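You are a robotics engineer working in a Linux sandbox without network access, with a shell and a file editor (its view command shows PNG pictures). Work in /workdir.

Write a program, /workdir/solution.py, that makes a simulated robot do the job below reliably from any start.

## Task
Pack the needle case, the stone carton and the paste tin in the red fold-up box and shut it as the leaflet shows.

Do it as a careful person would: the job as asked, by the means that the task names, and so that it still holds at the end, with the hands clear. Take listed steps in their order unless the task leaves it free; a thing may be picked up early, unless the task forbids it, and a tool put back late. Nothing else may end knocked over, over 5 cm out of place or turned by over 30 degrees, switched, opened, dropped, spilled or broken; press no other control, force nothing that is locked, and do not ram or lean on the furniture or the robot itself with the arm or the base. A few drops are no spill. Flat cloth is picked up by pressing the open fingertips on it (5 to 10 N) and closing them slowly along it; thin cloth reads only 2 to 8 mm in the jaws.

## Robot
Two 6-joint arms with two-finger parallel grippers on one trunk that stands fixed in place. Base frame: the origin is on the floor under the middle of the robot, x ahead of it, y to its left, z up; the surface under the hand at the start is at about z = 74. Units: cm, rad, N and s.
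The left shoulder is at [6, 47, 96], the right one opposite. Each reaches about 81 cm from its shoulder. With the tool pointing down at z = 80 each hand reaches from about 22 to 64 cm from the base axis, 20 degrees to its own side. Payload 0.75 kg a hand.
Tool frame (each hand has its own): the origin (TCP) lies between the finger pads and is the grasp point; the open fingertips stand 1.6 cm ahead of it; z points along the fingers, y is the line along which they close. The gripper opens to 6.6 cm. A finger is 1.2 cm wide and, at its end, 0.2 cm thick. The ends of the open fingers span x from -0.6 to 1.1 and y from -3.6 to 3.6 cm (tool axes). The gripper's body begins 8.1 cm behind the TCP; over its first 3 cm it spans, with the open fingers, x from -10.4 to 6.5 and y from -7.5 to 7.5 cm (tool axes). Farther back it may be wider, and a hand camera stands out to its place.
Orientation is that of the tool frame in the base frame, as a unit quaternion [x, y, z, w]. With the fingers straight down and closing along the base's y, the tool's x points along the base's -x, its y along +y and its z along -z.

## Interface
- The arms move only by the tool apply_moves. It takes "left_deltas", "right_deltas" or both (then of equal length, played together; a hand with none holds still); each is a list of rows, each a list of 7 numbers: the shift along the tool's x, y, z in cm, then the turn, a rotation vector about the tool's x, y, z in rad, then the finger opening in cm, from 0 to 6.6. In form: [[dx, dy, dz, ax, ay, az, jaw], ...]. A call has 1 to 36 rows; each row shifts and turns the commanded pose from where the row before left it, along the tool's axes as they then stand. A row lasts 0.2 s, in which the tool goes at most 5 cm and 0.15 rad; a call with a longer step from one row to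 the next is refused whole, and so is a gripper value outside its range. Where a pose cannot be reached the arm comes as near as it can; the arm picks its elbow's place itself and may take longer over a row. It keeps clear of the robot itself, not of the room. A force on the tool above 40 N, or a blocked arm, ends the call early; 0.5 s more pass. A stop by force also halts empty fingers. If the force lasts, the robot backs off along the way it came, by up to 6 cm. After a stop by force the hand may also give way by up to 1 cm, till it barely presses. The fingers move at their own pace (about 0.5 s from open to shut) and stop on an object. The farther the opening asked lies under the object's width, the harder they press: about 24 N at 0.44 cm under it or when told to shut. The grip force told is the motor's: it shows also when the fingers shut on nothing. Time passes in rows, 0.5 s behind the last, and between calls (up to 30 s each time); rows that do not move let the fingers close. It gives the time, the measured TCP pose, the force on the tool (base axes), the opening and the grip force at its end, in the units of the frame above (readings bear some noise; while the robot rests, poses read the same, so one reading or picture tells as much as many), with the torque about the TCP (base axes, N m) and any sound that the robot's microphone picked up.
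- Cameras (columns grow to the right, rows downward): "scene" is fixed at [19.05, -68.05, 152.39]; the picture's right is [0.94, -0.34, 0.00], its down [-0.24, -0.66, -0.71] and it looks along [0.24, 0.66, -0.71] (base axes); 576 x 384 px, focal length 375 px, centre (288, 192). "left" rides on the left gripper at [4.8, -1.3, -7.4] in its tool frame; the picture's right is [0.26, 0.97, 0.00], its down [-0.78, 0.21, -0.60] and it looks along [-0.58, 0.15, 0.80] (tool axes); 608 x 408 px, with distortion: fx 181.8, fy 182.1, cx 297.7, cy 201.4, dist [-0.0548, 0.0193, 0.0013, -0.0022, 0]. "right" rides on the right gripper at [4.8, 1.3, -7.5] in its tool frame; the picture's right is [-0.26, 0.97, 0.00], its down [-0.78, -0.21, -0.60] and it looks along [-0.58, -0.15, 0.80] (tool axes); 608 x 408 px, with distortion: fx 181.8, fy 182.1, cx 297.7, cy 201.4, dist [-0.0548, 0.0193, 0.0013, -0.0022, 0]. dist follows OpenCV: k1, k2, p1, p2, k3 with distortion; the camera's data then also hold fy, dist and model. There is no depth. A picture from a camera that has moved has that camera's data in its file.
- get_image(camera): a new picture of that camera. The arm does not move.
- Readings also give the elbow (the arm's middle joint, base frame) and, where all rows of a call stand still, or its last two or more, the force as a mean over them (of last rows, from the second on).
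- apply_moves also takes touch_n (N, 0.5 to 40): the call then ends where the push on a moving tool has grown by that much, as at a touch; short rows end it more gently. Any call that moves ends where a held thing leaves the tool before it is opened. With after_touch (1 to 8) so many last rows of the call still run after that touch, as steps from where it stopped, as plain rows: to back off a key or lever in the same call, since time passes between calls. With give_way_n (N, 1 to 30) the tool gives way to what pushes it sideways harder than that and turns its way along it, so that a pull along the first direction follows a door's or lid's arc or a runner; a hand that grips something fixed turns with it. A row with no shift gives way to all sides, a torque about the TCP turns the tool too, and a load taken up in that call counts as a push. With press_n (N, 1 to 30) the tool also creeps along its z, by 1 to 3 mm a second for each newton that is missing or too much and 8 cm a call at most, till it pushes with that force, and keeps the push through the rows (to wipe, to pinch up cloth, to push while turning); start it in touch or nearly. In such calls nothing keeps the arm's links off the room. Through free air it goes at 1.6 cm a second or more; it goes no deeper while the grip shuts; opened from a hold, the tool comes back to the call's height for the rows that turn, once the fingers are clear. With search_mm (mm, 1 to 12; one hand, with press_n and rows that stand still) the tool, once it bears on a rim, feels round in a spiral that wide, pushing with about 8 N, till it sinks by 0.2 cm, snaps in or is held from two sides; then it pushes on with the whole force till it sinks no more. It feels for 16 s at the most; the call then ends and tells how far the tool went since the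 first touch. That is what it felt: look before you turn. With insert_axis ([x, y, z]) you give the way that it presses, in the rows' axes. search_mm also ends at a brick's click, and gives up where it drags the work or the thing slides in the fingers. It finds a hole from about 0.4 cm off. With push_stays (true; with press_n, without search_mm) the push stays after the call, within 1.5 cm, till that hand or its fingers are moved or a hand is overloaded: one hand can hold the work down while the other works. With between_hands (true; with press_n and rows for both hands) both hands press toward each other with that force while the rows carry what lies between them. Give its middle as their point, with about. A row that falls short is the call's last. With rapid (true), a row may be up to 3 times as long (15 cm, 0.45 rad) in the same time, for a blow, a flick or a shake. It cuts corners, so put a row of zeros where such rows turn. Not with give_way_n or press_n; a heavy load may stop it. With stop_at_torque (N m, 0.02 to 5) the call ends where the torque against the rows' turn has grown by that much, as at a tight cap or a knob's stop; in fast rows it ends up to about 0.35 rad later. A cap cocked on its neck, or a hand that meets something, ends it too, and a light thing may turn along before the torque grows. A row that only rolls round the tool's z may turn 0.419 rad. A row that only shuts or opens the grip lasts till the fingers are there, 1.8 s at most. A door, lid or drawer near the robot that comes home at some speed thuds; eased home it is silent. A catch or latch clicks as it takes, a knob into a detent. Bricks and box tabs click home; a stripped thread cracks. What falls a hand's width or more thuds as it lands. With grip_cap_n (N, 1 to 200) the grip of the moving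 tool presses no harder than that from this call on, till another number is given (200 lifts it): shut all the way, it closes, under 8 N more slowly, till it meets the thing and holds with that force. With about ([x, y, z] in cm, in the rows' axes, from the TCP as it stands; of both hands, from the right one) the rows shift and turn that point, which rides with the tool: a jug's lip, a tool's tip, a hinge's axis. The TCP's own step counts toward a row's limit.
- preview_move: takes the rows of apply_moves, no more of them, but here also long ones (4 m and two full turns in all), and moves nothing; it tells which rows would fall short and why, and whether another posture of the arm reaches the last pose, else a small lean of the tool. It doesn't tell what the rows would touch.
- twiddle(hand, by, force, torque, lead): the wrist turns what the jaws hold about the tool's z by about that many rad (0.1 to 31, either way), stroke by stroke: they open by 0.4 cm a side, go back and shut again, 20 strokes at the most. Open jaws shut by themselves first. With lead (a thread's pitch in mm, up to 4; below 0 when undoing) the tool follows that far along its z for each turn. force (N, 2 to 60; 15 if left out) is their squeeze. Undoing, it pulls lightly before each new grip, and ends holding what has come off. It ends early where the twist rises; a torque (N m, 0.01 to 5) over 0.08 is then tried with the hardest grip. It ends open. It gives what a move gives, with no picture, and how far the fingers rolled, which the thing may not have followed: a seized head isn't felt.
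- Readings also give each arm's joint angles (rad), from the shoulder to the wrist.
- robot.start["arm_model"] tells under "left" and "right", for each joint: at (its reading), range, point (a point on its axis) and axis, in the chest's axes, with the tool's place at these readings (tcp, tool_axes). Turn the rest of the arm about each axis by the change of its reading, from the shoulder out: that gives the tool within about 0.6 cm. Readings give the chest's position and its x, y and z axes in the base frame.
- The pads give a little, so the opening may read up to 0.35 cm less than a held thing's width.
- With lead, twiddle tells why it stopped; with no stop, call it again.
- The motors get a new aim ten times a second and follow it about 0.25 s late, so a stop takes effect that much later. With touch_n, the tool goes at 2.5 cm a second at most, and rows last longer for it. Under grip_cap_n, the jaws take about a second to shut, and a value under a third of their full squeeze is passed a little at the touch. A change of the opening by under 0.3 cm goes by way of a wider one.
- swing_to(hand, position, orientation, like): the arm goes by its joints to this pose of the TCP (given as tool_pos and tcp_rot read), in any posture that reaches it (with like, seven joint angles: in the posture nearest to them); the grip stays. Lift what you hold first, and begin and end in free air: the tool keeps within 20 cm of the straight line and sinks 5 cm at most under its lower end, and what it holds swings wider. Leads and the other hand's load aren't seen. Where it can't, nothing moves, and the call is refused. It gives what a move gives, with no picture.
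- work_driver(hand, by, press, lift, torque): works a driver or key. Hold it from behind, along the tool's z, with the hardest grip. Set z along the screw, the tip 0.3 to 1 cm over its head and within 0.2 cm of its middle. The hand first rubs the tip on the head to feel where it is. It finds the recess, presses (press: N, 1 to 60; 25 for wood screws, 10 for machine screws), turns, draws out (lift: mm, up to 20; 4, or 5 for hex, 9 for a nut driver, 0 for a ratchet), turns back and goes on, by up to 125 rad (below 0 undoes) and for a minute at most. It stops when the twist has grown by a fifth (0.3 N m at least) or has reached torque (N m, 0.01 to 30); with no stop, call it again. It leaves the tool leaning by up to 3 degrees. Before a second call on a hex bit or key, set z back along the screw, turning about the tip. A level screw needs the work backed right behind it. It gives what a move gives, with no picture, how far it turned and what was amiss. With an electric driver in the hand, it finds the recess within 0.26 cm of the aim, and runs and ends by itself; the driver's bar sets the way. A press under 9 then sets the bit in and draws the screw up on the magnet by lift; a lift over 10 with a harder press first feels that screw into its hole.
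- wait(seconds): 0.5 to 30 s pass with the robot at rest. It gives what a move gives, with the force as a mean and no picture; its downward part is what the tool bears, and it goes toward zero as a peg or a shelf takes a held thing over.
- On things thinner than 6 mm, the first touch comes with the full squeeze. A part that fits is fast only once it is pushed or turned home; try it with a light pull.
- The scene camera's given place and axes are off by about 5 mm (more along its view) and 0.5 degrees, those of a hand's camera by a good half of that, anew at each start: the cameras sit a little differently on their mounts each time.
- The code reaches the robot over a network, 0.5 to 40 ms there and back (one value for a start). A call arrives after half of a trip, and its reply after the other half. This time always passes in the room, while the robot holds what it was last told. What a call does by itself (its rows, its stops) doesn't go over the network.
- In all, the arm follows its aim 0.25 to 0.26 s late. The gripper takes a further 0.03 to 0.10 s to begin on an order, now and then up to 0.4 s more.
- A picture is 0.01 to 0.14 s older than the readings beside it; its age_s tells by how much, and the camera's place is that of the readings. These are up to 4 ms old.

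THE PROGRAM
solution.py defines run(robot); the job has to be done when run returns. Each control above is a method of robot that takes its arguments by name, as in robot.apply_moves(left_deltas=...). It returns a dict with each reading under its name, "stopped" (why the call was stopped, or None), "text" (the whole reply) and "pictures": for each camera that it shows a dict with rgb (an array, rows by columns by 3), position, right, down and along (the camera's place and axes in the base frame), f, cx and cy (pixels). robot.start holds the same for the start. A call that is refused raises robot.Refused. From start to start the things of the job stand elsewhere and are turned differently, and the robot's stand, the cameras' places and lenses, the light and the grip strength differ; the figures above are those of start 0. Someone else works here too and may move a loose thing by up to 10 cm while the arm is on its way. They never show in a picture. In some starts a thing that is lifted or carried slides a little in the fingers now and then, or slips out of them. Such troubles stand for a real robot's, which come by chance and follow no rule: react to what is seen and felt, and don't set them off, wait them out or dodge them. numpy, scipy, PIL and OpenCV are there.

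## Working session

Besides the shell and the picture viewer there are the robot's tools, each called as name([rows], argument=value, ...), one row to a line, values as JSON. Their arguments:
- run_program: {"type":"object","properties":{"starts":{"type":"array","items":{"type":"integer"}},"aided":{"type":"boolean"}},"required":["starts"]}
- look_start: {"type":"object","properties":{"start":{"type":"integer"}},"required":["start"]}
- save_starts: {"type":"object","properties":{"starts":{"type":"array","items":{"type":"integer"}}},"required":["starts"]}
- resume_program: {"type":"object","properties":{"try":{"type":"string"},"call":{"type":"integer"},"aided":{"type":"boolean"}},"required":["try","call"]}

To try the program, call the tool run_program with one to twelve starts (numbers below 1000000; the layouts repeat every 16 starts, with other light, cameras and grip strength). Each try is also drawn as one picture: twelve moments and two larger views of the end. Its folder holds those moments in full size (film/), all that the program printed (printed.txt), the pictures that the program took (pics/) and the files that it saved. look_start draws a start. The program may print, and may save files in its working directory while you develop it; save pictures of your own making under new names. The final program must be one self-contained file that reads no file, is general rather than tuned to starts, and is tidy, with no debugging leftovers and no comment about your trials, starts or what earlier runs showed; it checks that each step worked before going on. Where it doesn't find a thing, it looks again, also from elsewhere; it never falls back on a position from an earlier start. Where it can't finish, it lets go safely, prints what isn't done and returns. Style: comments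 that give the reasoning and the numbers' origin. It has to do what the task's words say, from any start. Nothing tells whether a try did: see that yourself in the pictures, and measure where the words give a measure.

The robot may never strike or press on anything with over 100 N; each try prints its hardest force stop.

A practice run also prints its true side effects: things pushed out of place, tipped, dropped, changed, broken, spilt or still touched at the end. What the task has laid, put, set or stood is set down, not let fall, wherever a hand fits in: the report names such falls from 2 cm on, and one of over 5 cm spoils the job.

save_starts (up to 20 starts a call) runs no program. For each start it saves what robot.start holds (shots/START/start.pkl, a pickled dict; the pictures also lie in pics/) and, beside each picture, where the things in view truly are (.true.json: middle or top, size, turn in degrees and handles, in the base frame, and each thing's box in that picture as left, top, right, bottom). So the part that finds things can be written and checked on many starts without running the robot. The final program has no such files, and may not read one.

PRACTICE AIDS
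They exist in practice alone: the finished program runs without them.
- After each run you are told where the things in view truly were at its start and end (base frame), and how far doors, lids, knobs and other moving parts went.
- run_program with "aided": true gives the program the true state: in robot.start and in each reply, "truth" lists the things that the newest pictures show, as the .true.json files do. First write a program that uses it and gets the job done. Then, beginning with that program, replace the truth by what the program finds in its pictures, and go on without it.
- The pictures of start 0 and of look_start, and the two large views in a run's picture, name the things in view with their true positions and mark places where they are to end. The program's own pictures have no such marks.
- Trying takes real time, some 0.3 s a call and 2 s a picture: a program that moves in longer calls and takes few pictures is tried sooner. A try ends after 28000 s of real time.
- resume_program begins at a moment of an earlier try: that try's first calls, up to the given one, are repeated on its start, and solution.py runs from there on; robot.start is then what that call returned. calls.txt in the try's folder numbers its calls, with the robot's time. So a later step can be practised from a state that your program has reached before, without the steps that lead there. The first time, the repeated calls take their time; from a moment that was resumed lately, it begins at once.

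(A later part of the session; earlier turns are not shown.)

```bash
        raise Stuck(f"there is no free place for the {item.name}")

    def make_room(self):
        for item in self.items:
            def clear():
                return not (footprint([item.outline_at(item.place)]) & self.needed_room()).any()

            if not clear():
                self.until(clear, self.set_aside, item)

    def fold_pair(self, kind, far_arm, y, middle, crease, width, final, force):
        """Fold up the two sides or the two wings. Each hand keeps to its own half of the box.

        Each panel is first pinned while the rest of the box is tipped up about its crease, which leaves it standing
        10 to 15 degrees off the table; from there a pad can sweep it over.
        """
        robot, box, near = self.robot, self.box, self.near
        hands = {near: robot.other(far_arm), -near: far_arm}

        def tip(s, name):
            self.bring(self.work_place(y, crease + width, far=s == near))
            C = box.crease(name, middle, inward=True)
            hold_down(robot, hands[s], box.at(s * (crease + 0.62 * width), middle), 20, 5 * C[:3, 0], 30)
            heave(robot, hands[-s], C, 2 * crease + width, 47)
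            robot.lift([hands[s]], 9)
            other = kind + SIGN[-s]
            look(robot, box, robot.arms, {name: 14, other: box.angles[other]}, {name: 0})

        def fold(s, name):
            self.bring(self.work_place(y, crease + width, far=s != near))
            stagger = 2 * box.way(0, 1)[1] * hands[s].side      # each hand a little toward its own shoulder
            C = box.crease(name, middle + stagger)
            hold_down(robot, hands[-s], box.at(-4.5 * s, middle - stagger), 20, 4 * C[:3, 0])
            sweep(robot, hands[s], C, width, box.angles[name], final, force)
            robot.lift([hands[-s]], 9)
            ears = {end + SIGN[s]: -10 for end in ("front ear", "back ear") if kind == "side"}
            look(robot, box, robot.arms, {name: 88, **ears}, {name: 55}, {name: box.angles[name]})

        for action, order, least in ((tip, (near, -near), 7), (fold, (-near, near), 78)):
            for s in order:
                name = kind + SIGN[s]
                self.until(lambda: box.angles[name] > least, action, s, name)

    def sides(self):
        self.fold_pair("side", self.fore, self.SIDES_Y, 0, SIDE_X, SIDE, 158, 8)

    def wings(self):
        self.fold_pair("wing", self.aft, self.WINGS_Y, 22, WING_X, WING, 150, 5)

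    def ears(self):
        robot, box = self.robot, self.box

        def fold(end, arm, holder, hold_y, view_y, least):
            self.bring(self.work_place(self.EARS_Y))
            robot.travel({arm: raised(pressing_pose(arm, box.at(0, view_y), 14), 12)})
            hold_down(robot, holder, box.at(0, hold_y), 15)
            names = [end + sign for sign in "+-" if box.angles[end + sign] <= least]
            for name in names:
                # The front ears get caught in the front wall. Those at the back have to stand square by
                # themselves, or the lid's wings would come down on them; so they are folded much further.
                if end == "front ear":
                    twist_ear(robot, arm, box, name, 142, 6)
                else:
                    twist_ear(robot, arm, box, name, 115, 1)
                    squeeze_ear(robot, arm, box, name)
            robot.lift([holder], 10)
            self.inspect({arm: view_y, holder: hold_y}, *({name: a} for name in names for a in (box.angles[name], 55, 0)))

        for end, *how, least in (("front ear", self.fore, self.aft, 12, -16, 68),
                                 ("back ear", self.aft, self.fore, -6, 16, 78)):
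            self.until(lambda: min(box.angles[end + sign] for sign in "+-") > least, fold, end, *how, least)

    def crease_front(self):
        robot, box, fore, aft, angles = self.robot, self.box, self.fore, self.aft, self.box.angles

        def lift_edge():
            # The strip is short and stiff, so it takes more force than the whole box did.
            robot.travel({fore: raised(pressing_pose(fore, box.at(0, -18), 14), 10)})
            hold_down(robot, aft, box.at(0, 3), 27, 7 * box.way(0, -1), 34)
            look(robot, box, [fore])
            heave(robot, fore, box.crease("top"), INNER + TOP_Y - INNER_Y, 72, (12, 16, 16), (0, 8, 16))
            robot.lift([aft], 10)
            self.inspect({fore: -26}, {"top": 10, "inner": 8}, {"top": 0, "inner": 0}, height=6)

        def curl():
            self.bring(self.work_place(self.CURL_Y))
            robot.travel({fore: raised(pressing_pose(fore, box.at(0, -24), 14), 10)})
            hold_down(robot, aft, box.at(0, 3), tilt=34)
            look(robot, box, [fore])
            before = {name: angles[name] for name in ("front", "top", "inner")}
            curl_front(robot, fore, aft, box)
            self.inspect({fore: -20, aft: 6}, {name: angles[name] for name in before}, before, height=14)

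        self.until(lambda: angles["top"] + angles["inner"] > 10, lift_edge)
        self.until(lambda: angles["front"] > 15 and angles["top"] + angles["inner"] > 45, curl)

    def lock_front(self):
        robot, box, fore, aft, angles = self.robot, self.box, self.fore, self.aft, self.box.angles

        def roll():
            self.bring(self.work_place(self.ROLL_Y))
            hold_down(robot, aft, box.at(2 * self.near, 3), 20, 4 * box.way(0, -1), 34)
            for name in ("side+", "side-"):
                if angles[name] < 84:
                    nudge_side(robot, fore, box, name)
            rise(robot, fore, 14)
            self.inspect({fore: -20}, height=14)
            roll_front(robot, fore, aft, box, self.near)
            # Unless its tabs hold it, the wall springs back by 30 degrees or so.
            locked = {"front": 90, "top": 85, "inner": 95, "front ear+": 90, "front ear-": 90, "side+": 88, "side-": 88}
            self.inspect({fore: -18, aft: 8}, locked, {"front": 58, "top": 45, "inner": 65})

        self.until(lambda: angles["front"] > 80 and angles["top"] + angles["inner"] > 160, roll)

    def pack(self):
        robot, box = self.robot, self.box

        def slot(item):
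            x, y, yaw = item.slot
            return vec(*box.at(x * self.near, y)[:2], box.place[2] + yaw)

        def put(item):
            if not plan_grasp(robot, box, item, self.others(item), slot(item)):
                self.set_aside(item)
            move_item(robot, box, item, self.others(item), slot(item))

        self.until(lambda: True, self.bring, self.work_place(self.ROLL_Y))
        for item in self.items:
            self.until(lambda: item.apart(item.place, slot(item)) < 1.0, put, item)

    def back_and_flap(self):
        robot, box, fore, aft, angles = self.robot, self.box, self.fore, self.aft, self.box.angles

        def look_at_lid(*guesses):
            robot.travel({aft: raised(pressing_pose(aft, box.at(0, 36), 40), 20)})
            look(robot, box, [aft, None], *guesses)

        def hold():
            if fore.goal[2, 3] > TABLE_Z + 7:
                self.inspect({fore: -16, aft: 30}, height=20 if angles["back"] > 5 else 12)
                grip_front(robot, fore, box)

        def back():
            hold()
            raise_back(robot, aft, box, self.near)
            look_at_lid(*({"back": a, "lid": 0} for a in range(4, 45, 8)))

        def flap():
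            hold()
            fold_flap(robot, aft, box)
            look_at_lid(*({"back": a, "lid": 3, "flap": b} for a in (20, 28, 36) for b in (65, 20)))

        self.until(lambda: angles["back"] + angles["lid"] > 17, back)
        self.until(lambda: angles["flap"] > 50, flap)
        robot.move(fore, (fore.goal, 3.2, NO_PUSH), fore.goal, fore.goal, raised(fore.goal, 8))

    def lid(self):
        robot, box, angles = self.robot, self.box, self.box.angles

        def shut():
            shut_lid(robot, self.fore, self.aft, box)
            robot.wait(5)       # a lid that does not hold has opened by then
            states = [(90, 90, 90), (85, 82, 70), (75, 65, 65), (55, 50, 65), (50, 25, 65)]
            self.inspect({self.fore: -18, self.aft: 18}, *(dict(zip(("back", "lid", "flap"), s)) for s in states),
                         height=20)

        self.until(lambda: angles["back"] > 82 and angles["back"] + angles["lid"] > 175, shut)


def run(robot):
    job = Job(robot)
    stages = job.stages()
    for number, (_, stage) in enumerate(stages):
        try:
            stage()
        except (Stuck, robot.Refused) as trouble:
            print(f"Stopped: {trouble}. Not done: " + "; ".join(text for text, _ in stages[number:]) + ".")
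            break
    else:
        print("The three things are packed and the box is shut.")
    try:
        job.let_go()
    except (Stuck, robot.Refused) as trouble:
        print("The hands could not be parked:", trouble)
E
cd /workdir; cat > probe.py <<'E'
"""Development probes: truth against estimates, snapshots, checkpoints."""
import pickle, time, traceback, numpy as np, cv2
np.set_printoptions(precision=2,suppress=True,linewidth=200)
SHORT={'right side':'side+','left side':'side-','right back ear':'back ear+','left back ear':'back ear-','right front ear':'front ear+','left front ear':'front ear-','back wall':'back','front wall':'front','wall top':'top','inner wall':'inner','lid':'lid','lid flap':'flap','right lid wing':'wing+','left lid wing':'wing-'}
AB=lambda n:n.replace('front ear','fe').replace('back ear','be').replace('side','s').replace('wing','w')
LINK=None; JOB=None; SNAP=False; SNAPS=[]; FITS=[]
class Link:
    def __init__(s,r,n=0):
        s.r=r; s.start=r.start; s.Refused=r.Refused; s.n=n; s.angles={}; s.box=None; s.things={}; s.t=r.start.get('t',0); s.last=r.start; s.age={}; s.take(r.start); s.log=[]
    def take(s,rep):
        for t in rep.get('truth',[]) or []:
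            n=t['name']
            if n=='red fold-up box': s.box=t
            elif n[16:] in SHORT: s.angles[SHORT[n[16:]]]=t['now']; s.age[SHORT[n[16:]]]=s.t
            else: s.things[n]=t
    def __getattr__(s,name):
        if name.startswith('__') or name=='r': raise AttributeError(name)
        f=getattr(s.r,name)
        def call(**kw):
            s.n+=1
            rep=f(**kw); s.t=rep.get('t',s.t)
            if name=='get_image': s.take(rep)
            else:
                s.last=rep
                extra=[l[:130] for l in rep['text'].split('\n') if not l.startswith(('left_','right_','t:','chest','left joints','right joints','stops so far'))]
                if extra: print('   [%d t=%.0f]'%(s.n,s.t),extra)
                s.log.append((s.n,s.t,name,{a.name:(a.goal.copy(),a.actual.copy(),a.width,a.push.copy(),rep.get(a.name+'_wrist_force'),rep[a.name+'_joint angles']) for a in JOB.robot.arms}))
            return rep
        return call
def say(*a): print(*a)
shown={}
def truth():
    out=' '.join('%s=%.0f'%(AB(k),v) for k,v in LINK.angles.items() if abs(v-shown.get(k,0))>=2 and LINK.age.get(k)==LINK.t)
    shown.update({k:v for k,v in LINK.angles.items() if abs(v-shown.get(k,0))>=2})
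    return out
def fitted(box,pictures,frames,place,angles,pro,contra):
    if LINK is None: return
    import full
    s='  LOOK #%d t=%.0f votes %.0f/%.0f at %s'%(LINK.n,LINK.t,pro,contra,np.round(place,1))
    if LINK.box:
        s+=' err %.1f %.1f %.0f | '%(*(place[:2]-LINK.box['centre'][:2]),full.wrapped(place[2]-LINK.box['yaw']))
        est={**box.angles,**angles}; out=[]
        for k,v in LINK.angles.items():
            if abs(v-est[k])>4 or abs(v-shown.get(k,0))>=3:
                out.append('%s %.0f(%.0f%s)'%(AB(k),est[k],v,'' if LINK.age.get(k)==LINK.t else '?')); shown[k]=v
        s+=' '.join(out)
    else: s+=' '+' '.join('%s %.0f'%(AB(k),v) for k,v in angles.items())
    print(s)
    ims=[overlay(p,f,'#%d'%LINK.n) for p,f in zip(pictures,frames)]
    cv2.imwrite('fit_%03d.jpg'%LINK.n,np.hstack([cv2.resize(i,(608,408)) for i in ims]))
    pickle.dump(dict(place=box.place,angles=dict(box.angles),cams=[p.place for p in pictures],n=LINK.n,true=(LINK.box,dict(LINK.angles))),open('fit_%03d.pkl'%LINK.n,'wb'))
def overlay(p,frames,label):
    import full
    im=np.clip(p.rgb[:,:,::-1],0,255).astype(np.uint8).copy()
    idx,uv,n,alone,sh=full.visible_rim(p,frames)
    if len(idx):
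        off,clear=full.find_edges(p,uv,n,alone,3)
        for q,a,o,c in zip(uv,alone,off,clear):
            col=((0,255,0) if a else (255,255,0)) if c>0 and abs(o)<1.2 else (255,0,255)
            cv2.circle(im,tuple(int(v) for v in np.round(q*8)),8,col,-1,cv2.LINE_AA,3)
    if p.size[0]>600: im=im[::-1,::-1].copy()
    cv2.putText(im,label,(5,20),0,.6,(0,255,0),2)
    return im
def item(it,misfit):
    if LINK is None: return
    import full
    t=LINK.things.get(it.name); s='  ITEM #%d %s %s %.2f%s'%(LINK.n,it.name[:6],np.round(it.place,1),misfit,'' if it.size==it.flat_size else ' ON SIDE')
    if t: s+=' err %.1f %.1f %.0f z %.1f tilt %s'%(*(it.place[:2]-t['centre'][:2]),0 if it.round else full.wrapped(it.place[2]-t['yaw'],180),t['centre'][2]-74,t['tilt'])
    print(s)
def snap(label,arm,force=False):
    if not (SNAP or force): return ''
    c=arm.name if arm else 'scene'
    im=LINK.get_image(camera=c)['pictures'][c]['rgb'][:,:,::-1].copy()
    if arm: im=im[::-1,::-1].copy()
    cv2.putText(im,'#%d %s'%(LINK.n,label),(5,20),0,.6,(0,255,0),2); SNAPS.append(im); cv2.imwrite('snap_%03d.jpg'%LINK.n,im)
    print('     snap',label,'#%d'%LINK.n,truth())
def tip(s,label,snap=False):
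    a=s.arm; F=LINK.last.get(a.name+'_mean force',LINK.last[a.name+'_wrist_force'])
    print('    .',label,s.tip(),'w',a.width,'F',np.round(s.C[:3,:3].T@F),'tilt',s.tilt)
    if snap: globals()['snap'](label,a if snap is True else snap)
def sheet(ims,cols,out='/workdir/v/a.png',sc=1):
    H=max(i.shape[0] for i in ims);W=max(i.shape[1] for i in ims)
    ims=[np.pad(i,((0,H-i.shape[0]),(0,W-i.shape[1]),(0,0))) for i in ims]
    while len(ims)%cols: ims.append(np.zeros_like(ims[0]))
    im=np.vstack([np.hstack(ims[i:i+cols]) for i in range(0,len(ims),cols)])
    cv2.imwrite(out,im if sc==1 else cv2.resize(im,None,fx=sc,fy=sc,interpolation=cv2.INTER_AREA))
def runner(ck=None,last=99,snaps=(),body=None):
    """Run the stages from a checkpoint on, up to stage `last`; snapshots in the stages `snaps`."""
    def run(r):
        global LINK,JOB,SNAP
        import full,sys,os
        out=sys.stdout; sys.stdout=open('log.txt','w',buffering=1); t0=time.time()
        first=0; SNAPS.clear(); shown.clear()
        if ck:
            n,first,JOB,angles=pickle.load(open('/workdir/runs/'+ck,'rb')); LINK=Link(r,n); LINK.angles=angles; JOB.robot.link=LINK
        else: LINK=Link(r); JOB=full.Job(LINK)
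        result='ok'
        try:
            if body: SNAP=True; body(JOB)
            else:
              for k,(text,stage) in enumerate(JOB.stages()):
                if not first<=k<=last: continue
                SNAP=k in snaps
                print('STAGE',k,text,'#%d t=%.0f real %.0f'%(LINK.n,LINK.t,time.time()-t0))
                stage(); save(k+1)
              if last>20: JOB.let_go()
        except Exception: result=traceback.format_exc()[-700:]; print(result)
        print('END #%d t=%.0f real %.0f'%(LINK.n,LINK.t,time.time()-t0))
        pickle.dump(LINK.log,open('log.pkl','wb')); sys.stdout=out; print(result)
    return run
def save(k,name=None):
    JOB.robot.link=None; pickle.dump((LINK.n,k,JOB,LINK.angles),open('ck_%s.pkl'%(name or k),'wb')); JOB.robot.link=LINK
    print('CHECKPOINT',name or k,'call',LINK.n)
E
cat > go.sh <<'E'
#!/bin/bash
# go.sh 'runner args' : build and write the development solution.py
cd /workdir && python3 build.py && python3 -c "import full" && printf "import sys; sys.path.insert(0,'/workdir')\nimport probe\nrun=probe.runner($1)\n" > solution.py
E
chmod +x go.sh; ./go.sh "last=2,snaps=(2,)"; cat solution.py
```

```text
long line 1646             self.inspect({arm: view_y, holder: hold_y}, *({n
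import sys; sys.path.insert(0,'/workdir')
import probe
run=probe.runner(last=2,snaps=(2,))
```

```bash
cd /workdir; wc -l src/*.py clean.py; cat solution.py; ls runs | tail -3
```

```text
   123 src/1_geometry.py
    66 src/2_pictures.py
   269 src/3_box.py
   238 src/4_arms.py
   156 src/5_calibration.py
   210 src/6_items.py
   405 src/7_folds.py
   316 src/8_job.py
  1763 clean.py
  3546 total
import sys; sys.path.insert(0,'/workdir')
import probe
run=probe.runner(last=2,snaps=(2,))
049_start9
050_start9
051_start14
```

run_program(starts=[5,14], aided=true)

```text
start 5: the program ran to its end; ended at 329 s after 177 calls; force stops 3, the hardest at 40 N; side effects: none; picture: runs/052_start5/film.png
truly, at the start (base frame, cm): needle case middle [39.3, 44.4, 74.9], turned 49.0 degrees; red fold-up box inside top [39.6, -0.2, 74.3], turned 165.0 degrees; stone carton middle [56.5, -36.6, 75.0], turned -174.0 degrees; paste tin middle [29.0, 23.5, 75.0], turned -41.0 degrees; red fold-up box middle [39.7, 0.0, 74.1], turned 165.0 degrees; red fold-up box back wall middle [36.9, -10.7, 74.1], turned to -0.0 degrees (shut 90.0, open 0.0); red fold-up box right back ear middle [25.7, -7.8, 74.1], turned to 0.0 degrees (shut 90.0, open 0.0); red fold-up box inner wall middle [43.8, 16.0, 74.1], turned to 0.0 degrees (shut 90.0, open 0.0); red fold-up box lid middle [34.2, -21.0, 74.1], turned to 0.0 degrees (shut 90.0, open 0.0); red fold-up box wall top middle [43.1, 13.3, 74.1], turned to -0.0 degrees (shut 90.0, open 0.0); red fold-up box right lid wing middle [23.9, -18.6, 74.1], turned to 0.0 degrees (shut 90.0, open 0.0); red fold-up box front wall middle [42.4, 10.7, 74.1], turned to -0.0 degrees (shut 90.0, open 0.0); red fold-up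 box right front ear middle [31.3, 13.8, 74.1], turned to -0.0 degrees (shut 90.0, open 0.0); red fold-up box right side middle [28.5, 2.9, 74.1], turned to 0.0 degrees (shut 90.0, open 0.0); red fold-up box left back ear middle [48.1, -13.6, 74.1], turned to 0.0 degrees (shut 90.0, open 0.0); red fold-up box left lid wing middle [44.4, -23.9, 74.1], turned to 0.0 degrees (shut 90.0, open 0.0)
truly, at the end (base frame, cm): needle case middle [39.8, 45.2, 74.9], turned 0.0 degrees; red fold-up box inside top [39.5, 7.1, 74.3], turned 178.0 degrees; stone carton middle [56.5, -36.6, 75.0], turned -174.0 degrees; paste tin middle [47.6, 35.2, 75.0], turned -37.0 degrees; red fold-up box middle [39.5, 7.3, 74.1], turned 178.0 degrees; red fold-up box right side middle [30.4, 7.5, 76.6], turned to 89.7 degrees (shut 90.0, open 0.0); red fold-up box left side middle [48.7, 7.0, 76.6], turned to 89.6 degrees (shut 90.0, open 0.0); red fold-up box right back ear middle [29.0, -3.3, 76.5], turned to -23.3 degrees (shut 90.0, open 0.0); red fold-up box left front ear middle [50.2, 18.0, 76.5], turned to -24.2 degrees (shut 90.0, open 0.0); red fold-up box front wall middle [39.8, 18.3, 74.2], turned to 0.1 degrees (shut 90.0, open 0.0); red fold-up box right front ear middle [29.5, 18.5, 76.5], turned to -23.3 degrees (shut 90.0, open 0.0); red fold-up box wall top middle [39.9, 21.1, 74.2], turned to -0.0 degrees (shut 90.0, open 0.0); red fold-up box back wall middle [39.2, -3.8, 74.2], turned to 0.0 degrees (shut 90.0, open 0.0); red fold-up box left back ear middle [49.5, -3.8, 76.5], turned to -24.3 degrees (shut 90.0, open 0.0); red fold-up box inner wall middle [39.9, 23.8, 74.2], turned to -0.0 degrees (shut 90.0, open 0.0); red fold-up box right lid wing middle [28.4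, -14.4, 74.2], turned to 1.2 degrees (shut 90.0, open 0.0)
truly, parts that move: red fold-up box back wall turns from 90 (shut) to 0 (open) degrees: -0 at the start, -0 to 14.6 on the way, 0 at the end; red fold-up box right back ear turns from 90 (shut) to 0 (open) degrees: 0 at the start, -48.6 to 0.5 on the way, -23.3 at the end; red fold-up box inner wall turns from 90 (shut) to 0 (open) degrees: 0 at the start, 0 to 0 on the way, -0 at the end; red fold-up box lid turns from 90 (shut) to 0 (open) degrees: 0 at the start, -0.2 to 0 on the way, -0.1 at the end; red fold-up box wall top turns from 90 (shut) to 0 (open) degrees: -0 at the start, -0 to -0 on the way, -0 at the end; red fold-up box right lid wing turns from 90 (shut) to 0 (open) degrees: 0 at the start, 0 to 5.2 on the way, 1.2 at the end; red fold-up box front wall turns from 90 (shut) to 0 (open) degrees: -0 at the start, -0 to 2.3 on the way, 0.1 at the end; red fold-up box right front ear turns from 90 (shut) to 0 (open) degrees: -0 at the start, -48.7 to 0.2 on the way, -23.3 at the end
ok

start 14: the program ran to its end; ended at 202 s after 122 calls; force stops 3, the hardest at 44 N; side effects: none; picture: runs/052_start14/film.png
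truly, at the start (base frame, cm): needle case middle [27.2, 36.3, 74.9], turned 82.0 degrees; red fold-up box inside top [37.5, 2.6, 74.3], turned -177.0 degrees; stone carton middle [46.8, -40.1, 75.0], turned 171.0 degrees; paste tin middle [49.1, 26.5, 75.0], turned -112.0 degrees; red fold-up box middle [37.5, 2.8, 74.1], turned -177.0 degrees; red fold-up box back wall middle [38.0, -8.3, 74.1], turned to -0.0 degrees (shut 90.0, open 0.0); red fold-up box right back ear middle [26.4, -8.8, 74.1], turned to 0.0 degrees (shut 90.0, open 0.0); red fold-up box inner wall middle [36.8, 19.3, 74.1], turned to 0.0 degrees (shut 90.0, open 0.0); red fold-up box lid middle [38.5, -18.8, 74.1], turned to 0.0 degrees (shut 90.0, open 0.0); red fold-up box wall top middle [36.9, 16.6, 74.1], turned to -0.0 degrees (shut 90.0, open 0.0); red fold-up box right lid wing middle [27.9, -19.6, 74.1], turned to 0.0 degrees (shut 90.0, open 0.0); red fold-up box front wall middle [37.0, 13.8, 74.1], turned to -0.0 degrees (shut 90.0, open 0.0); red fold-up box left front ear middle [48.5, 14.5, 74.1], turned to -0.0 degrees (shut 90.0, open 0.0); red fold-up box right side middle [25.9, 2.2, 74.1], turned to 0.0 degrees (shut 90.0, open 0.0); red fold-up box left back ear middle [49.5, -7.7, 74.1], turned to 0.0 degrees (shut 90.0, open 0.0); red fold-up box left lid wing middle [49.0, -18.7, 74.1], turned to 0.0 degrees (shut 90.0, open 0.0)
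truly, at the end (base frame, cm): needle case middle [27.2, 36.3, 74.9], turned 82.0 degrees; red fold-up box inside top [38.3, 6.9, 74.3], turned -180.0 degrees; stone carton middle [46.8, -40.1, 75.0], turned 171.0 degrees; paste tin middle [49.7, 33.2, 75.0], turned -115.0 degrees; red fold-up box middle [38.3, 7.1, 74.1], turned -180.0 degrees; red fold-up box lid flap middle [38.5, -24.7, 74.2], turned to 0.3 degrees (shut 90.0, open 0.0); red fold-up box inner wall middle [38.2, 23.6, 74.2], turned to 0.0 degrees (shut 90.0, open 0.0); red fold-up box wall top middle [38.2, 20.9, 74.2], turned to -0.0 degrees (shut 90.0, open 0.0); red fold-up box front wall middle [38.2, 18.1, 74.2], turned to 0.0 degrees (shut 90.0, open 0.0); red fold-up box right front ear middle [26.7, 18.2, 74.4], turned to 0.2 degrees (shut 90.0, open 0.0); red fold-up box right lid wing middle [27.9, -14.9, 74.2], turned to 1.4 degrees (shut 90.0, open 0.0); red fold-up box lid middle [38.4, -14.6, 74.1], turned to -0.0 degrees (shut 90.0, open 0.0); red fold-up box left front ear middle [49.8, 18.4, 74.2], turned to 0.4 degrees (shut 90.0, open 0.0); red fold-up box left lid wing middle [49.0, -14.8, 74.2], turned to 0.4 degrees (shut 90.0, open 0.0); red fold-up box right side middle [26.8, 7.0, 74.4], turned to 5.5 degrees (shut 90.0, open 0.0); red fold-up box back wall middle [38.4, -4.0, 74.2], turned to 0.0 degrees (shut 90.0, open 0.0)
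truly, parts that move: red fold-up box back wall turns from 90 (shut) to 0 (open) degrees: -0 at the start, -0 to 0.2 on the way, 0 at the end; red fold-up box right back ear turns from 90 (shut) to 0 (open) degrees: 0 at the start, 0 to 1 on the way, 1 at the end; red fold-up box inner wall turns from 90 (shut) to 0 (open) degrees: 0 at the start, 0 to 0 on the way, 0 at the end; red fold-up box lid turns from 90 (shut) to 0 (open) degrees: 0 at the start, 0 to 0.3 on the way, -0 at the end; red fold-up box wall top turns from 90 (shut) to 0 (open) degrees: -0 at the start, -0 to -0 on the way, -0 at the end; red fold-up box right lid wing turns from 90 (shut) to 0 (open) degrees: 0 at the start, 0 to 1.5 on the way, 1.4 at the end; red fold-up box front wall turns from 90 (shut) to 0 (open) degrees: -0 at the start, -0 to 0.2 on the way, 0 at the end; red fold-up box left front ear turns from 90 (shut) to 0 (open) degrees: -0 at the start, -0.3 to 0.4 on the way, 0.4 at the end
Traceback (most recent call last):
  File "/workdir/probe.py", line 105, in run
    stage(); save(k+1)
    ~~~~~^^
  File "/workdir/full.py", line 1659, in sides
    self.fold_pair("side", self.fore, self.SIDES_Y, 0, SIDE_X, SIDE, 158, 8)
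    ~~~~~~~~~~~~~~^^^^^^^^^^^^^^^^^^^^^^^^^^^^^^^^^^^^^^^^^^^^^^^^^^^^^^^^^^
  File "/workdir/full.py", line 1656, in fold_pair
    self.until(lambda: box.angles[name] > least, action, s, name)
    ~~~~~~~~~~^^^^^^^^^^^^^^^^^^^^^^^^^^^^^^^^^^^^^^^^^^^^^^^^^^^
  File "/workdir/full.py", line 1537, in until
    raise Stuck("four attempts did not do it")
full.Stuck: four attempts did not do it
```

```bash
cd /workdir && cat runs/052_start5/log.txt | head -150; echo ------; cat runs/052_start14/log.txt | head -150
```

```text
STAGE 0 find the box and the things #0 t=0 real 0
   blank [ 40.5  -0.5 164. ] 0.9474674
   camera 316 [-0.15  0.67  1.17 -0.22 -1.41  2.3 ]
   camera 204 [ 0.09  0.03  0.32 -0.07  0.29  0.26]
   camera 207 [-0.26 -0.1   0.02 -0.23  0.47  0.13]
   camera 270 [-0.2   0.21  0.38  0.09 -0.07  0.16]
   camera 235 [-0.39 -0.04 -0.15  0.27  0.22  0.08]
   camera 168 [ 0.12  0.04  0.01 -0.06 -0.41  0.05]
   camera 222 [-0.11  0.15  0.71 -1.56 -1.85 -3.34]
   camera 196 [-0.66 -0.05 -0.08 -0.58  0.3   0.71]
   camera 165 [ 0.22  0.21  0.14  0.35 -0.16 -0.14]
   camera 223 [ 0.2   0.22  0.02  0.42 -0.38 -0.03]
   camera 241 [-0.04 -0.15 -0.01 -0.23  0.34  0.26]
   camera 141 [ 0.09  0.06 -0.02  0.13 -0.19 -0.13]
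   calibration [ 39.66  -0.   165.55] [[ 0.18 -0.09  0.11 -0.05 -0.45 -2.44 -0.09 -0.08  0.46 -0.19  0.09  0.23]
 [ 1.87  0.92 -1.   -4.5  -0.03  2.62  0.04  0.05  0.27 -0.22 -0.02 -0.08]] 0.6328121480007817
   blank [ 40.5  -0.5 164. ] 0.9475506
   foot 55.0
  ITEM #33 needle [39.4 44.4 48.8] 0.12 err 0.1 -0.0 -0 z 0.9 tilt 0
  ITEM #33 stone  [ 56.9 -36.5   6.9] 0.19 err 0.4 0.1 1 z 1.0 tilt 0
  ITEM #33 paste  [ 29.1  23.4 -24.1] 0.15 err 0.1 -0.1 0 z 1.0 tilt 0
CHECKPOINT 1 call 33
STAGE 1 make room #33 t=69 real 68
  ITEM #35 needle [39.4 44.4 48.8] 0.07 err 0.1 -0.0 -0 z 0.9 tilt 0
  ITEM #37 needle [39.3 44.3 49.1] 0.15 err 0.0 -0.1 0 z 0.9 tilt 0
   held (array([40.23, 44.96,  0.74]), (12.5, 3.4, 1.9), np.float64(0.13582975303200953)) [40. 45.  0.] 0.027380469307530575
  ITEM #44 needle [39.9 45.2 -0.5] 0.07 err 0.1 -0.0 -0 z 0.9 tilt 0
  ITEM #46 paste  [29.  23.5 -4.3] 0.04 err 0.0 -0.0 0 z 1.0 tilt 0
  ITEM #48 paste  [29.1 23.5 -5.4] 0.08 err 0.1 0.0 0 z 1.0 tilt 0
   held (array([48.17, 35.22,  1.26]), (5.4, 5.4, 2.0), np.float64(0.08305671765405027)) [48. 35. -0.] -0.05983548326018706
  ITEM #55 paste  [47.7 35.2 -0.8] 0.04 err 0.1 -0.0 0 z 1.0 tilt 0
CHECKPOINT 2 call 55
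STAGE 2 fold up the sides #55 t=101 real 94
  LOOK #61 t=114 votes 233/101 at [ 40.2   6.5 174.4] err -0.0 -0.0 0 | 
  LOOK #67 t=124 votes 228/93 at [ 39.8   7.  177.5] err -0.1 0.1 0 | 
   [68 t=125] ['stopped in row 5 (right hand): the force on the tool passed its limit at 40 N (the readings are from after the stop) (hand on the ']
Trying again: a hand met something on its way
  LOOK #75 t=132 votes 646/157 at [ 40.    6.9 177.6] err 0.1 -0.0 1 | 
NOT DONE tip (1, 'side+')
  LOOK #81 t=145 votes 223/91 at [ 39.8   6.9 178.1] err 0.0 0.0 0 | 
  LOOK #87 t=154 votes 223/91 at [ 39.8   6.9 178.2] err -0.0 0.0 0 | 
   [88 t=156] ['stopped in row 6 (right hand): the force on the tool passed its limit at 40 N (the readings are from after the stop) (hand on the ']
Trying again: a hand met something on its way
  LOOK #95 t=163 votes 646/162 at [ 39.9   6.9 178.4] err 0.1 -0.0 0 | 
NOT DONE tip (1, 'side+')
  LOOK #101 t=176 votes 212/91 at [ 39.6   6.9 178.5] err 0.0 0.0 1 | 
   [102 t=177] ['stopped in row 5 (right hand): the force on the tool passed its limit at 40 N (the readings are from after the stop) (hand on the ']
Trying again: a hand met something on its way
  LOOK #109 t=185 votes 650/155 at [ 39.7   6.9 178.6] err 0.1 -0.0 1 | 
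NOT DONE tip (1, 'side+')
    . low [23.34 -0.97  0.13] w 6.53 F [-13.  10.   9.] tilt 24
    . edge [23.25 -0.81  0.07] w 5.54 F [-2.  2.  5.] tilt 24
    . down [22.9  -0.3   0.06] w 5.8 F [27. -9.  4.] tilt 24
    . top [15.5   0.17 16.84] w 5.63 F [17. -5.  6.] tilt 24
     snap top #123 back=15 w+=5 s+=44 s-=9
  LOOK #127 t=219 votes 274/71 at [ 39.8   7.2 178.4] err -0.1 0.2 0 | back 0(-0) w+ 0(1) s+ 10(10) s- 1(0)
  LOOK #133 t=230 votes 221/105 at [ 39.8   7.  178.8] err -0.0 0.0 -0 | 
  LOOK #139 t=240 votes 211/102 at [ 39.4   6.9 179.3] err -0.0 0.0 0 | 
    . low [24.22  0.29  0.16] w 6.58 F [1. 2. 4.] tilt 16
    . edge [23.    0.23  0.2 ] w 3.8 F [2. 5. 3.] tilt 16
    . down [23.    0.04  0.18] w 3.97 F [ 9.  1. -2.] tilt 16
    . top [15.36  0.54 16.12] w 3.83 F [ 9. 10. -2.] tilt 16
     snap top #149 back=13 front=2 s+=29 s-=41
  LOOK #153 t=267 votes 259/78 at [ 39.6   7.2 177.3] err -0.1 0.1 0 | back 0(0) s+ 15(15) s- 15(15)
    . edge [ 4.62 -0.34  0.12] w 6.61 F [11. -2.  6.] tilt 30
    . over [-2.93 -0.18  1.73] w 3.33 F [10. -2. 13.] tilt 30
     snap over #161 be-=-52 s-=153 fe-=-52
  LOOK #165 t=298 votes 218/70 at [ 39.3   7.1 178.9] err -0.2 -0.1 -0 | be- -9(-24) s- 91(90) fe- -24(-24)
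    . edge [4.52 0.11 0.36] w 6.61 F [6. 6. 1.] tilt 30
    . over [-2.68  0.11  1.72] w 3.22 F [ 9.  9. 15.] tilt 30
     snap over #173 be+=-49 front=0 fe+=-49 s+=152
  LOOK #177 t=329 votes 195/41 at [ 39.5   7.4 178.3] err -0.0 0.1 0 | be+ -22(-23) fe+ -24(-23) s+ 89(90) be- -9(-24)
CHECKPOINT 3 call 177
END #177 t=329 real 338
------
STAGE 0 find the box and the things #0 t=0 real 0
   blank [ 36.    3.5 180. ] 0.9312541
   camera 305 [-0.91 -0.59 -0.48 -0.19 -0.01  0.  ]
   camera 206 [ 0.28  0.18  0.01 -0.24  0.13 -0.07]
   camera 185 [-0.34 -0.11 -0.14 -0.07  0.48  0.59]
   camera 284 [-0.27 -0.15  0.19 -0.08  0.07 -0.1 ]
   camera 239 [-0.16  0.23 -0.06  0.33  0.32  0.12]
   camera 165 [ 0.02 -0.13 -0.06 -0.05 -0.09  0.01]
   camera 294 [ 1.78 -0.9  -0.97  0.46 -0.7   4.25]
   camera 249 [ 0.46  0.08  0.4  -0.31 -1.24 -0.64]
   camera 194 [ 0.15 -0.39 -0.2  -0.38 -0.22 -0.54]
   camera 230 [ 0.24 -0.18 -0.09 -0.24 -0.39 -0.33]
   camera 213 [-0.2  -0.12  0.03 -0.29  0.38  0.2 ]
   camera 152 [-0.01  0.09  0.01  0.11  0.08  0.13]
   calibration [ 37.43   2.84 182.12] [[ 0.28  0.06 -0.08 -0.3  -0.17  1.05 -0.07  0.18  0.45 -0.17  0.11  0.11]
 [-0.78 -0.29  0.03  2.67  0.5   1.42  0.08 -0.33  0.02 -0.26  0.11 -0.02]] 0.4813170796520472
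   blank [ 36.    3.5 180. ] 0.9312055
   foot 54.0
  ITEM #33 needle [27.3 36.5 81.2] 0.10 err 0.1 0.2 -1 z 0.9 tilt 0
  ITEM #33 stone  [ 46.8 -39.8 169.6] 0.14 err 0.0 0.3 -1 z 1.0 tilt 0
  ITEM #33 paste  [49.2 26.4 42.4] 0.20 err 0.1 -0.1 0 z 1.0 tilt 0
CHECKPOINT 1 call 33
STAGE 1 make room #33 t=69 real 67
  ITEM #35 paste  [49.1 26.5  2.7] 0.05 err 0.0 -0.0 0 z 1.0 tilt 0
  ITEM #37 paste  [49.1 26.4  1.6] 0.09 err 0.0 -0.1 0 z 1.0 tilt 0
   held (array([50.13, 33.15,  2.55]), (5.4, 5.4, 2.0), np.float64(0.09719179070061618)) [50. 33.  0.] -0.3079711256939106
  ITEM #44 paste  [49.8 33.2 -0. ] 0.05 err 0.1 -0.0 0 z 1.0 tilt 0
CHECKPOINT 2 call 44
STAGE 2 fold up the sides #44 t=84 real 78
  LOOK #50 t=97 votes 229/53 at [ 38.2   6.4 181.4] err -0.0 0.1 -1 | 
   [51 t=99] ['stopped in row 5 (right hand): the force on the tool passed its limit at 40 N (the readings are from after the stop) (hand on the ']
Trying again: a hand met something on its way
  LOOK #58 t=106 votes 725/176 at [ 38.1   6.4 181.6] err -0.1 0.1 -0 | 
NOT DONE tip (1, 'side+')
   [60 t=113] ["right hand out of reach, approached as far as the arm can: row 9 (row 9: the arm would meet the robot's body; short by 0.7 cm and "]
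   [61 t=114] ["right hand out of reach, approached as far as the arm can: row 1 (row 1: the arm would meet the robot's body; short by 2.6 cm and "]
   [62 t=114] ["right hand out of reach, approached as far as the arm can: row 1 (row 1: the arm would meet the robot's body; short by 3.1 cm and "]
   [63 t=115] ["right hand out of reach, approached as far as the arm can: row 1 (row 1: the arm would meet the robot's body; short by 3.2 cm and "]
    . low [22.99 -0.72  0.25] w 6.47 F [-17.  14.  13.] tilt 16
    . edge [22.98 -0.66  0.27] w 5.62 F [-12.  10.  11.] tilt 16
    . down [22.23 -0.65  0.25] w 5.7 F [13. -4.  7.] tilt 16
    . top [14.13 -0.31 15.35] w 5.62 F [ 9. -8. -1.] tilt 16
     snap top #75 
   [77 t=140] ["right hand out of reach, approached as far as the arm can: row 2 (row 2: the arm would meet the robot's body; short by 1.6 cm and "]
  LOOK #80 t=141 votes 270/72 at [ 38.    5.9 181.9] err -0.0 0.0 -0 | 
NOT DONE tip (1, 'side+')
   [82 t=145] ["right hand out of reach, approached as far as the arm can: row 8 (row 8: the arm would meet the robot's body; short by 0.5 cm and "]
   [83 t=145] ["right hand out of reach, approached as far as the arm can: row 1 (row 1: the arm would meet the robot's body; short by 2.7 cm and "]
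   [84 t=146] ["right hand out of reach, approached as far as the arm can: row 1 (row 1: the arm would meet the robot's body; short by 2.8 cm and "]
   [85 t=147] ["right hand out of reach, approached as far as the arm can: row 1 (row 1: the arm would meet the robot's body; short by 2.9 cm and "]
    . low [23.51 -0.24  0.12] w 6.55 F [-6.  6.  9.] tilt 16
    . edge [23.35  0.03 -0.02] w 5.25 F [-2.  3.  6.] tilt 16
    . down [23.24  0.15 -0.01] w 5.44 F [23. -8.  3.] tilt 16
    . top [14.05 -0.13 15.31] w 5.22 F [ 9. -9.  0.] tilt 16
     snap top #97 s+=2
  LOOK #101 t=171 votes 248/65 at [ 37.5   6.  184.3] err -0.1 -0.0 -1 | 
NOT DONE tip (1, 'side+')
   [103 t=176] ['stopped in row 10 (right hand): the force on the tool passed its limit at 44 N (the readings are from after the stop); the command']
  LOOK #107 t=182 votes 211/72 at [ 38.8   8.  181.6] err -0.0 0.1 -0 | 
  LOOK #113 t=192 votes 215/71 at [ 38.3   7.1 179.8] err 0.0 0.0 -0 | s+ 6(6)
   [114 t=194] ['stopped in row 5 (right hand): the force on the tool passed its limit at 40 N (the readings are from after the stop) (hand on the ']
Trying again: a hand met something on its way
  LOOK #122 t=202 votes 690/172 at [ 38.3   7.1 180.1] err -0.0 0.0 0 | 
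NOT DONE tip (1, 'side+')
Traceback (most recent call last):
  File "/workdir/probe.py", line 105, in run
    stage(); save(k+1)
    ~~~~~^^
  File "/workdir/full.py", line 1659, in sides
    self.fold_pair("side", self.fore, self.SIDES_Y, 0, SIDE_X, SIDE, 158, 8)
    ~~~~~~~~~~~~~~^^^^^^^^^^^^^^^^^^^^^^^^^^^^^^^^^^^^^^^^^^^^^^^^^^^^^^^^^^
  File "/workdir/full.py", line 1656, in fold_pair
    self.until(lambda: box.angles[name] > least, action, s, name)
    ~~~~~~~~~~^^^^^^^^^^^^^^^^^^^^^^^^^^^^^^^^^^^^^^^^^^^^^^^^^^^
  File "/workdir/full.py", line 1537, in until
    raise Stuck("four attempts did not do it")
full.Stuck: four attempts did not do it

END #122 t=202 real 200
```

```bash
cd /workdir && wc -l src/*.py && cat go.sh build.py && cat src/1_geometry.py src/2_pictures.py
```

```text
  123 src/1_geometry.py
   66 src/2_pictures.py
  269 src/3_box.py
  238 src/4_arms.py
  156 src/5_calibration.py
  210 src/6_items.py
  405 src/7_folds.py
  316 src/8_job.py
 1783 total
#!/bin/bash
# go.sh 'runner args' : build and write the development solution.py
cd /workdir && python3 build.py && python3 -c "import full" && printf "import sys; sys.path.insert(0,'/workdir')\nimport probe\nrun=probe.runner($1)\n" > solution.py
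"""python3 build.py -> full.py (with dev lines) and clean.py (without)."""
import glob
text = "\n\n".join(open(f).read() for f in sorted(glob.glob("/workdir/src/*.py")))
open("/workdir/full.py", "w").write(text.replace("import re\n", "import re\nimport probe as dev\n", 1))
open("/workdir/clean.py", "w").write("".join(l for l in text.splitlines(True) if not l.rstrip().endswith("# dev")))
for n, l in enumerate(open("/workdir/clean.py"), 1):
    if len(l) > 121: print("long line", n, l[:60])
"""Fold a mailer box from its flat blank, pack three things in it and shut it.

The arms' readings are off by several degrees and card has to be met within a millimetre or two, so the program
first calibrates both arms on the blank. From then on it keeps a model of the box (its place and the angle of
every crease), fits it to new pictures after each step and repeats a step that the pictures do not bear out.
A crease springs back to about 0.6 of the widest angle that it has been at, so each is folded well past square.

Units: cm, N and s; angles are in degrees, those of the joints in rad. A pose is a 4 x 4 matrix.
"""
import re

import cv2
import numpy as np
from scipy.optimize import least_squares
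from scipy.spatial.transform import Rotation

TABLE_Z = 74.0
AHEAD, LEFT, UP = np.eye(3)
NO_PUSH = np.zeros(3)


class Stuck(Exception):
    """Something cannot be done; the text says what."""


# ---------------------------------------------------------------------------------------------------- geometry

def vec(*numbers):
    return np.array(numbers, float)


def unit(v):
    return np.asarray(v, float) / np.linalg.norm(v)


def sin(degrees):
    return np.sin(np.radians(degrees))


def cos(degrees):
    return np.cos(np.radians(degrees))


def tan(degrees):
    return np.tan(np.radians(degrees))


def wrapped(degrees, period=360):
    return (degrees + period / 2) % period - period / 2


def turn(rotation_vector):
    return cv2.Rodrigues(np.asarray(rotation_vector, float))[0]


def turn_vector(matrix):
    return Rotation.from_matrix(matrix).as_rotvec()


def about(axis, degrees):
    return turn(unit(axis) * np.radians(degrees))


def pose(rotation=np.eye(3), position=(0, 0, 0)):
    T = np.eye(4)
    T[:3, :3], T[:3, 3] = rotation, position
    return T


def lying(x, y, yaw):
    """Frame of a thing that lies on the table."""
    return pose(about(UP, yaw), (x, y, TABLE_Z))


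def inverse(T):
    return pose(T[:3, :3].T, -T[:3, :3].T @ T[:3, 3])


def carry(T, points):
    return np.asarray(points, float) @ T[:3, :3].T + T[:3, 3]


def raised(T, height):
    return pose(T[:3, :3], T[:3, 3] + UP * height)


def backed(T, distance):
    """The tool pose T drawn back along its fingers."""
    return T @ pose(position=(0, 0, -distance))


def nudged(T, x):
    """T shifted by x[:3] and turned by x[3:6] along its own axes."""
    return T @ pose(turn(np.radians(x[3:6])), x[:3])


def difference(A, B):
    """The six numbers that nudge A to B."""
    D = inverse(A) @ B
    return np.r_[D[:3, 3], np.degrees(turn_vector(D[:3, :3]))]


def blend(A, B, share):
    return nudged(A, share * difference(A, B))


def gap(A, B):
    """Distance and angle (rad) between two poses."""
    cosine = (np.trace(A[:3, :3].T @ B[:3, :3]) - 1) / 2
    return np.linalg.norm(A[:3, 3] - B[:3, 3]), np.arccos(np.clip(cosine, -1, 1))


def between(rows, steps):
    """The rows after the first, each reached in so many even steps."""
    rows = np.array(rows, float)
    return [a + (b - a) * k / steps for a, b in zip(rows, rows[1:]) for k in range(1, steps + 1)]


def tool_axes(along, jaw):
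    """Rotation with z along the fingers and y as near to `jaw` as it can be."""
    z = unit(along)
    x = unit(np.cross(jaw, z))
    return np.column_stack([x, np.cross(z, x), z])
# ---------------------------------------------------------------------------------------------------- pictures

class Picture:
    """One picture, freed of lens distortion; `place` is the camera's pose in the base frame."""

    def __init__(self, data, place=None):
        u, _, vt = np.linalg.svd(np.column_stack([data["right"], data["down"], data["along"]]))
        self.place = pose(u @ vt, data["position"]) if place is None else place
        self.focal = vec(data["f"], data.get("fy", data["f"]))
        self.centre = vec(data["cx"], data["cy"]) - 0.5
        rgb = np.ascontiguousarray(data["rgb"])
        if "dist" in data:
            lens = np.array([[self.focal[0], 0, self.centre[0]], [0, self.focal[1], self.centre[1]], [0, 0, 1]])
            rgb = cv2.undistort(rgb, lens, np.asarray(data["dist"], float))
        self.size = vec(rgb.shape[1], rgb.shape[0])
        self.rgb = cv2.GaussianBlur(rgb.astype(np.float32), (0, 0), 0.6)
        # All measures are ratios to the table's brightness, so exposure drops out. `red` is 1 on card, `light`
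        # is 1 on the table, and both are 0 on the black robot.
        r, g, b = cv2.split(self.rgb)
        white = np.percentile(g, 90)
        self.red = np.clip(((r - np.maximum(g, b)) / (r + 0.12 * white) - 0.16) / 0.18, 0, 1)
        self.light = np.clip((g / white - 0.22) / 0.15, 0, 1) * (1 - self.red)
        self.green = g / white
        self.shade = np.log(r + 0.1 * white)

    def pixels(self, points):
        """Pixels of points that are given in the camera's frame."""
        return points[..., :2] / np.maximum(points[..., 2:], 1e-3) * self.focal + self.centre

    def project(self, points):
        return self.pixels(carry(inverse(self.place), points))

    def rays(self, pixels):
        """Directions in the camera's frame, one unit deep."""
        return np.column_stack([(pixels - self.centre) / self.focal, np.ones(len(pixels))])

    def on_level(self, pixels, z):
        """Where the pixels' rays come down to the height z; very far off for rays that do not."""
        rays = self.rays(pixels) @ self.place[:3, :3].T
        return self.place[:3, 3] + rays * ((z - self.place[2, 3]) / np.minimum(rays[:, 2], -1e-3))[:, None]

    def inside(self, pixels):
        return np.all((pixels > 3) & (pixels < self.size - 4), axis=-1)

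    def from_above(self, image):
        """`image` as a map of the table."""
        return sample(image, self.project(MAP))


def sample(image, pixels):
    pixels = np.clip(pixels, -9, 9999).astype(np.float32)
    return cv2.remap(image, pixels[..., 0], pixels[..., 1], cv2.INTER_LINEAR)


# Maps of the table have a cell every half centimetre, with rows along x and columns along y.
CELL = 0.5
MAP = np.stack(np.meshgrid(np.arange(0, 90, CELL), np.arange(-70, 70, CELL), [TABLE_Z], indexing="ij"), -1)[:, :, 0]


def footprint(outlines, margin=0.0):
    """Map of the cells that lie in the outlines (base frame) or within `margin` of them."""
    clear = np.ones(MAP.shape[:2], np.uint8)
    for outline in outlines:
        cells = (np.asarray(outline)[:, :2] - MAP[0, 0, :2]) / CELL
        cv2.fillPoly(clear, [np.round(cells[:, ::-1] * 8).astype(np.int32)], 0, shift=3)
    return cv2.distanceTransform(clear, cv2.DIST_L2, 5) * CELL <= margin
```

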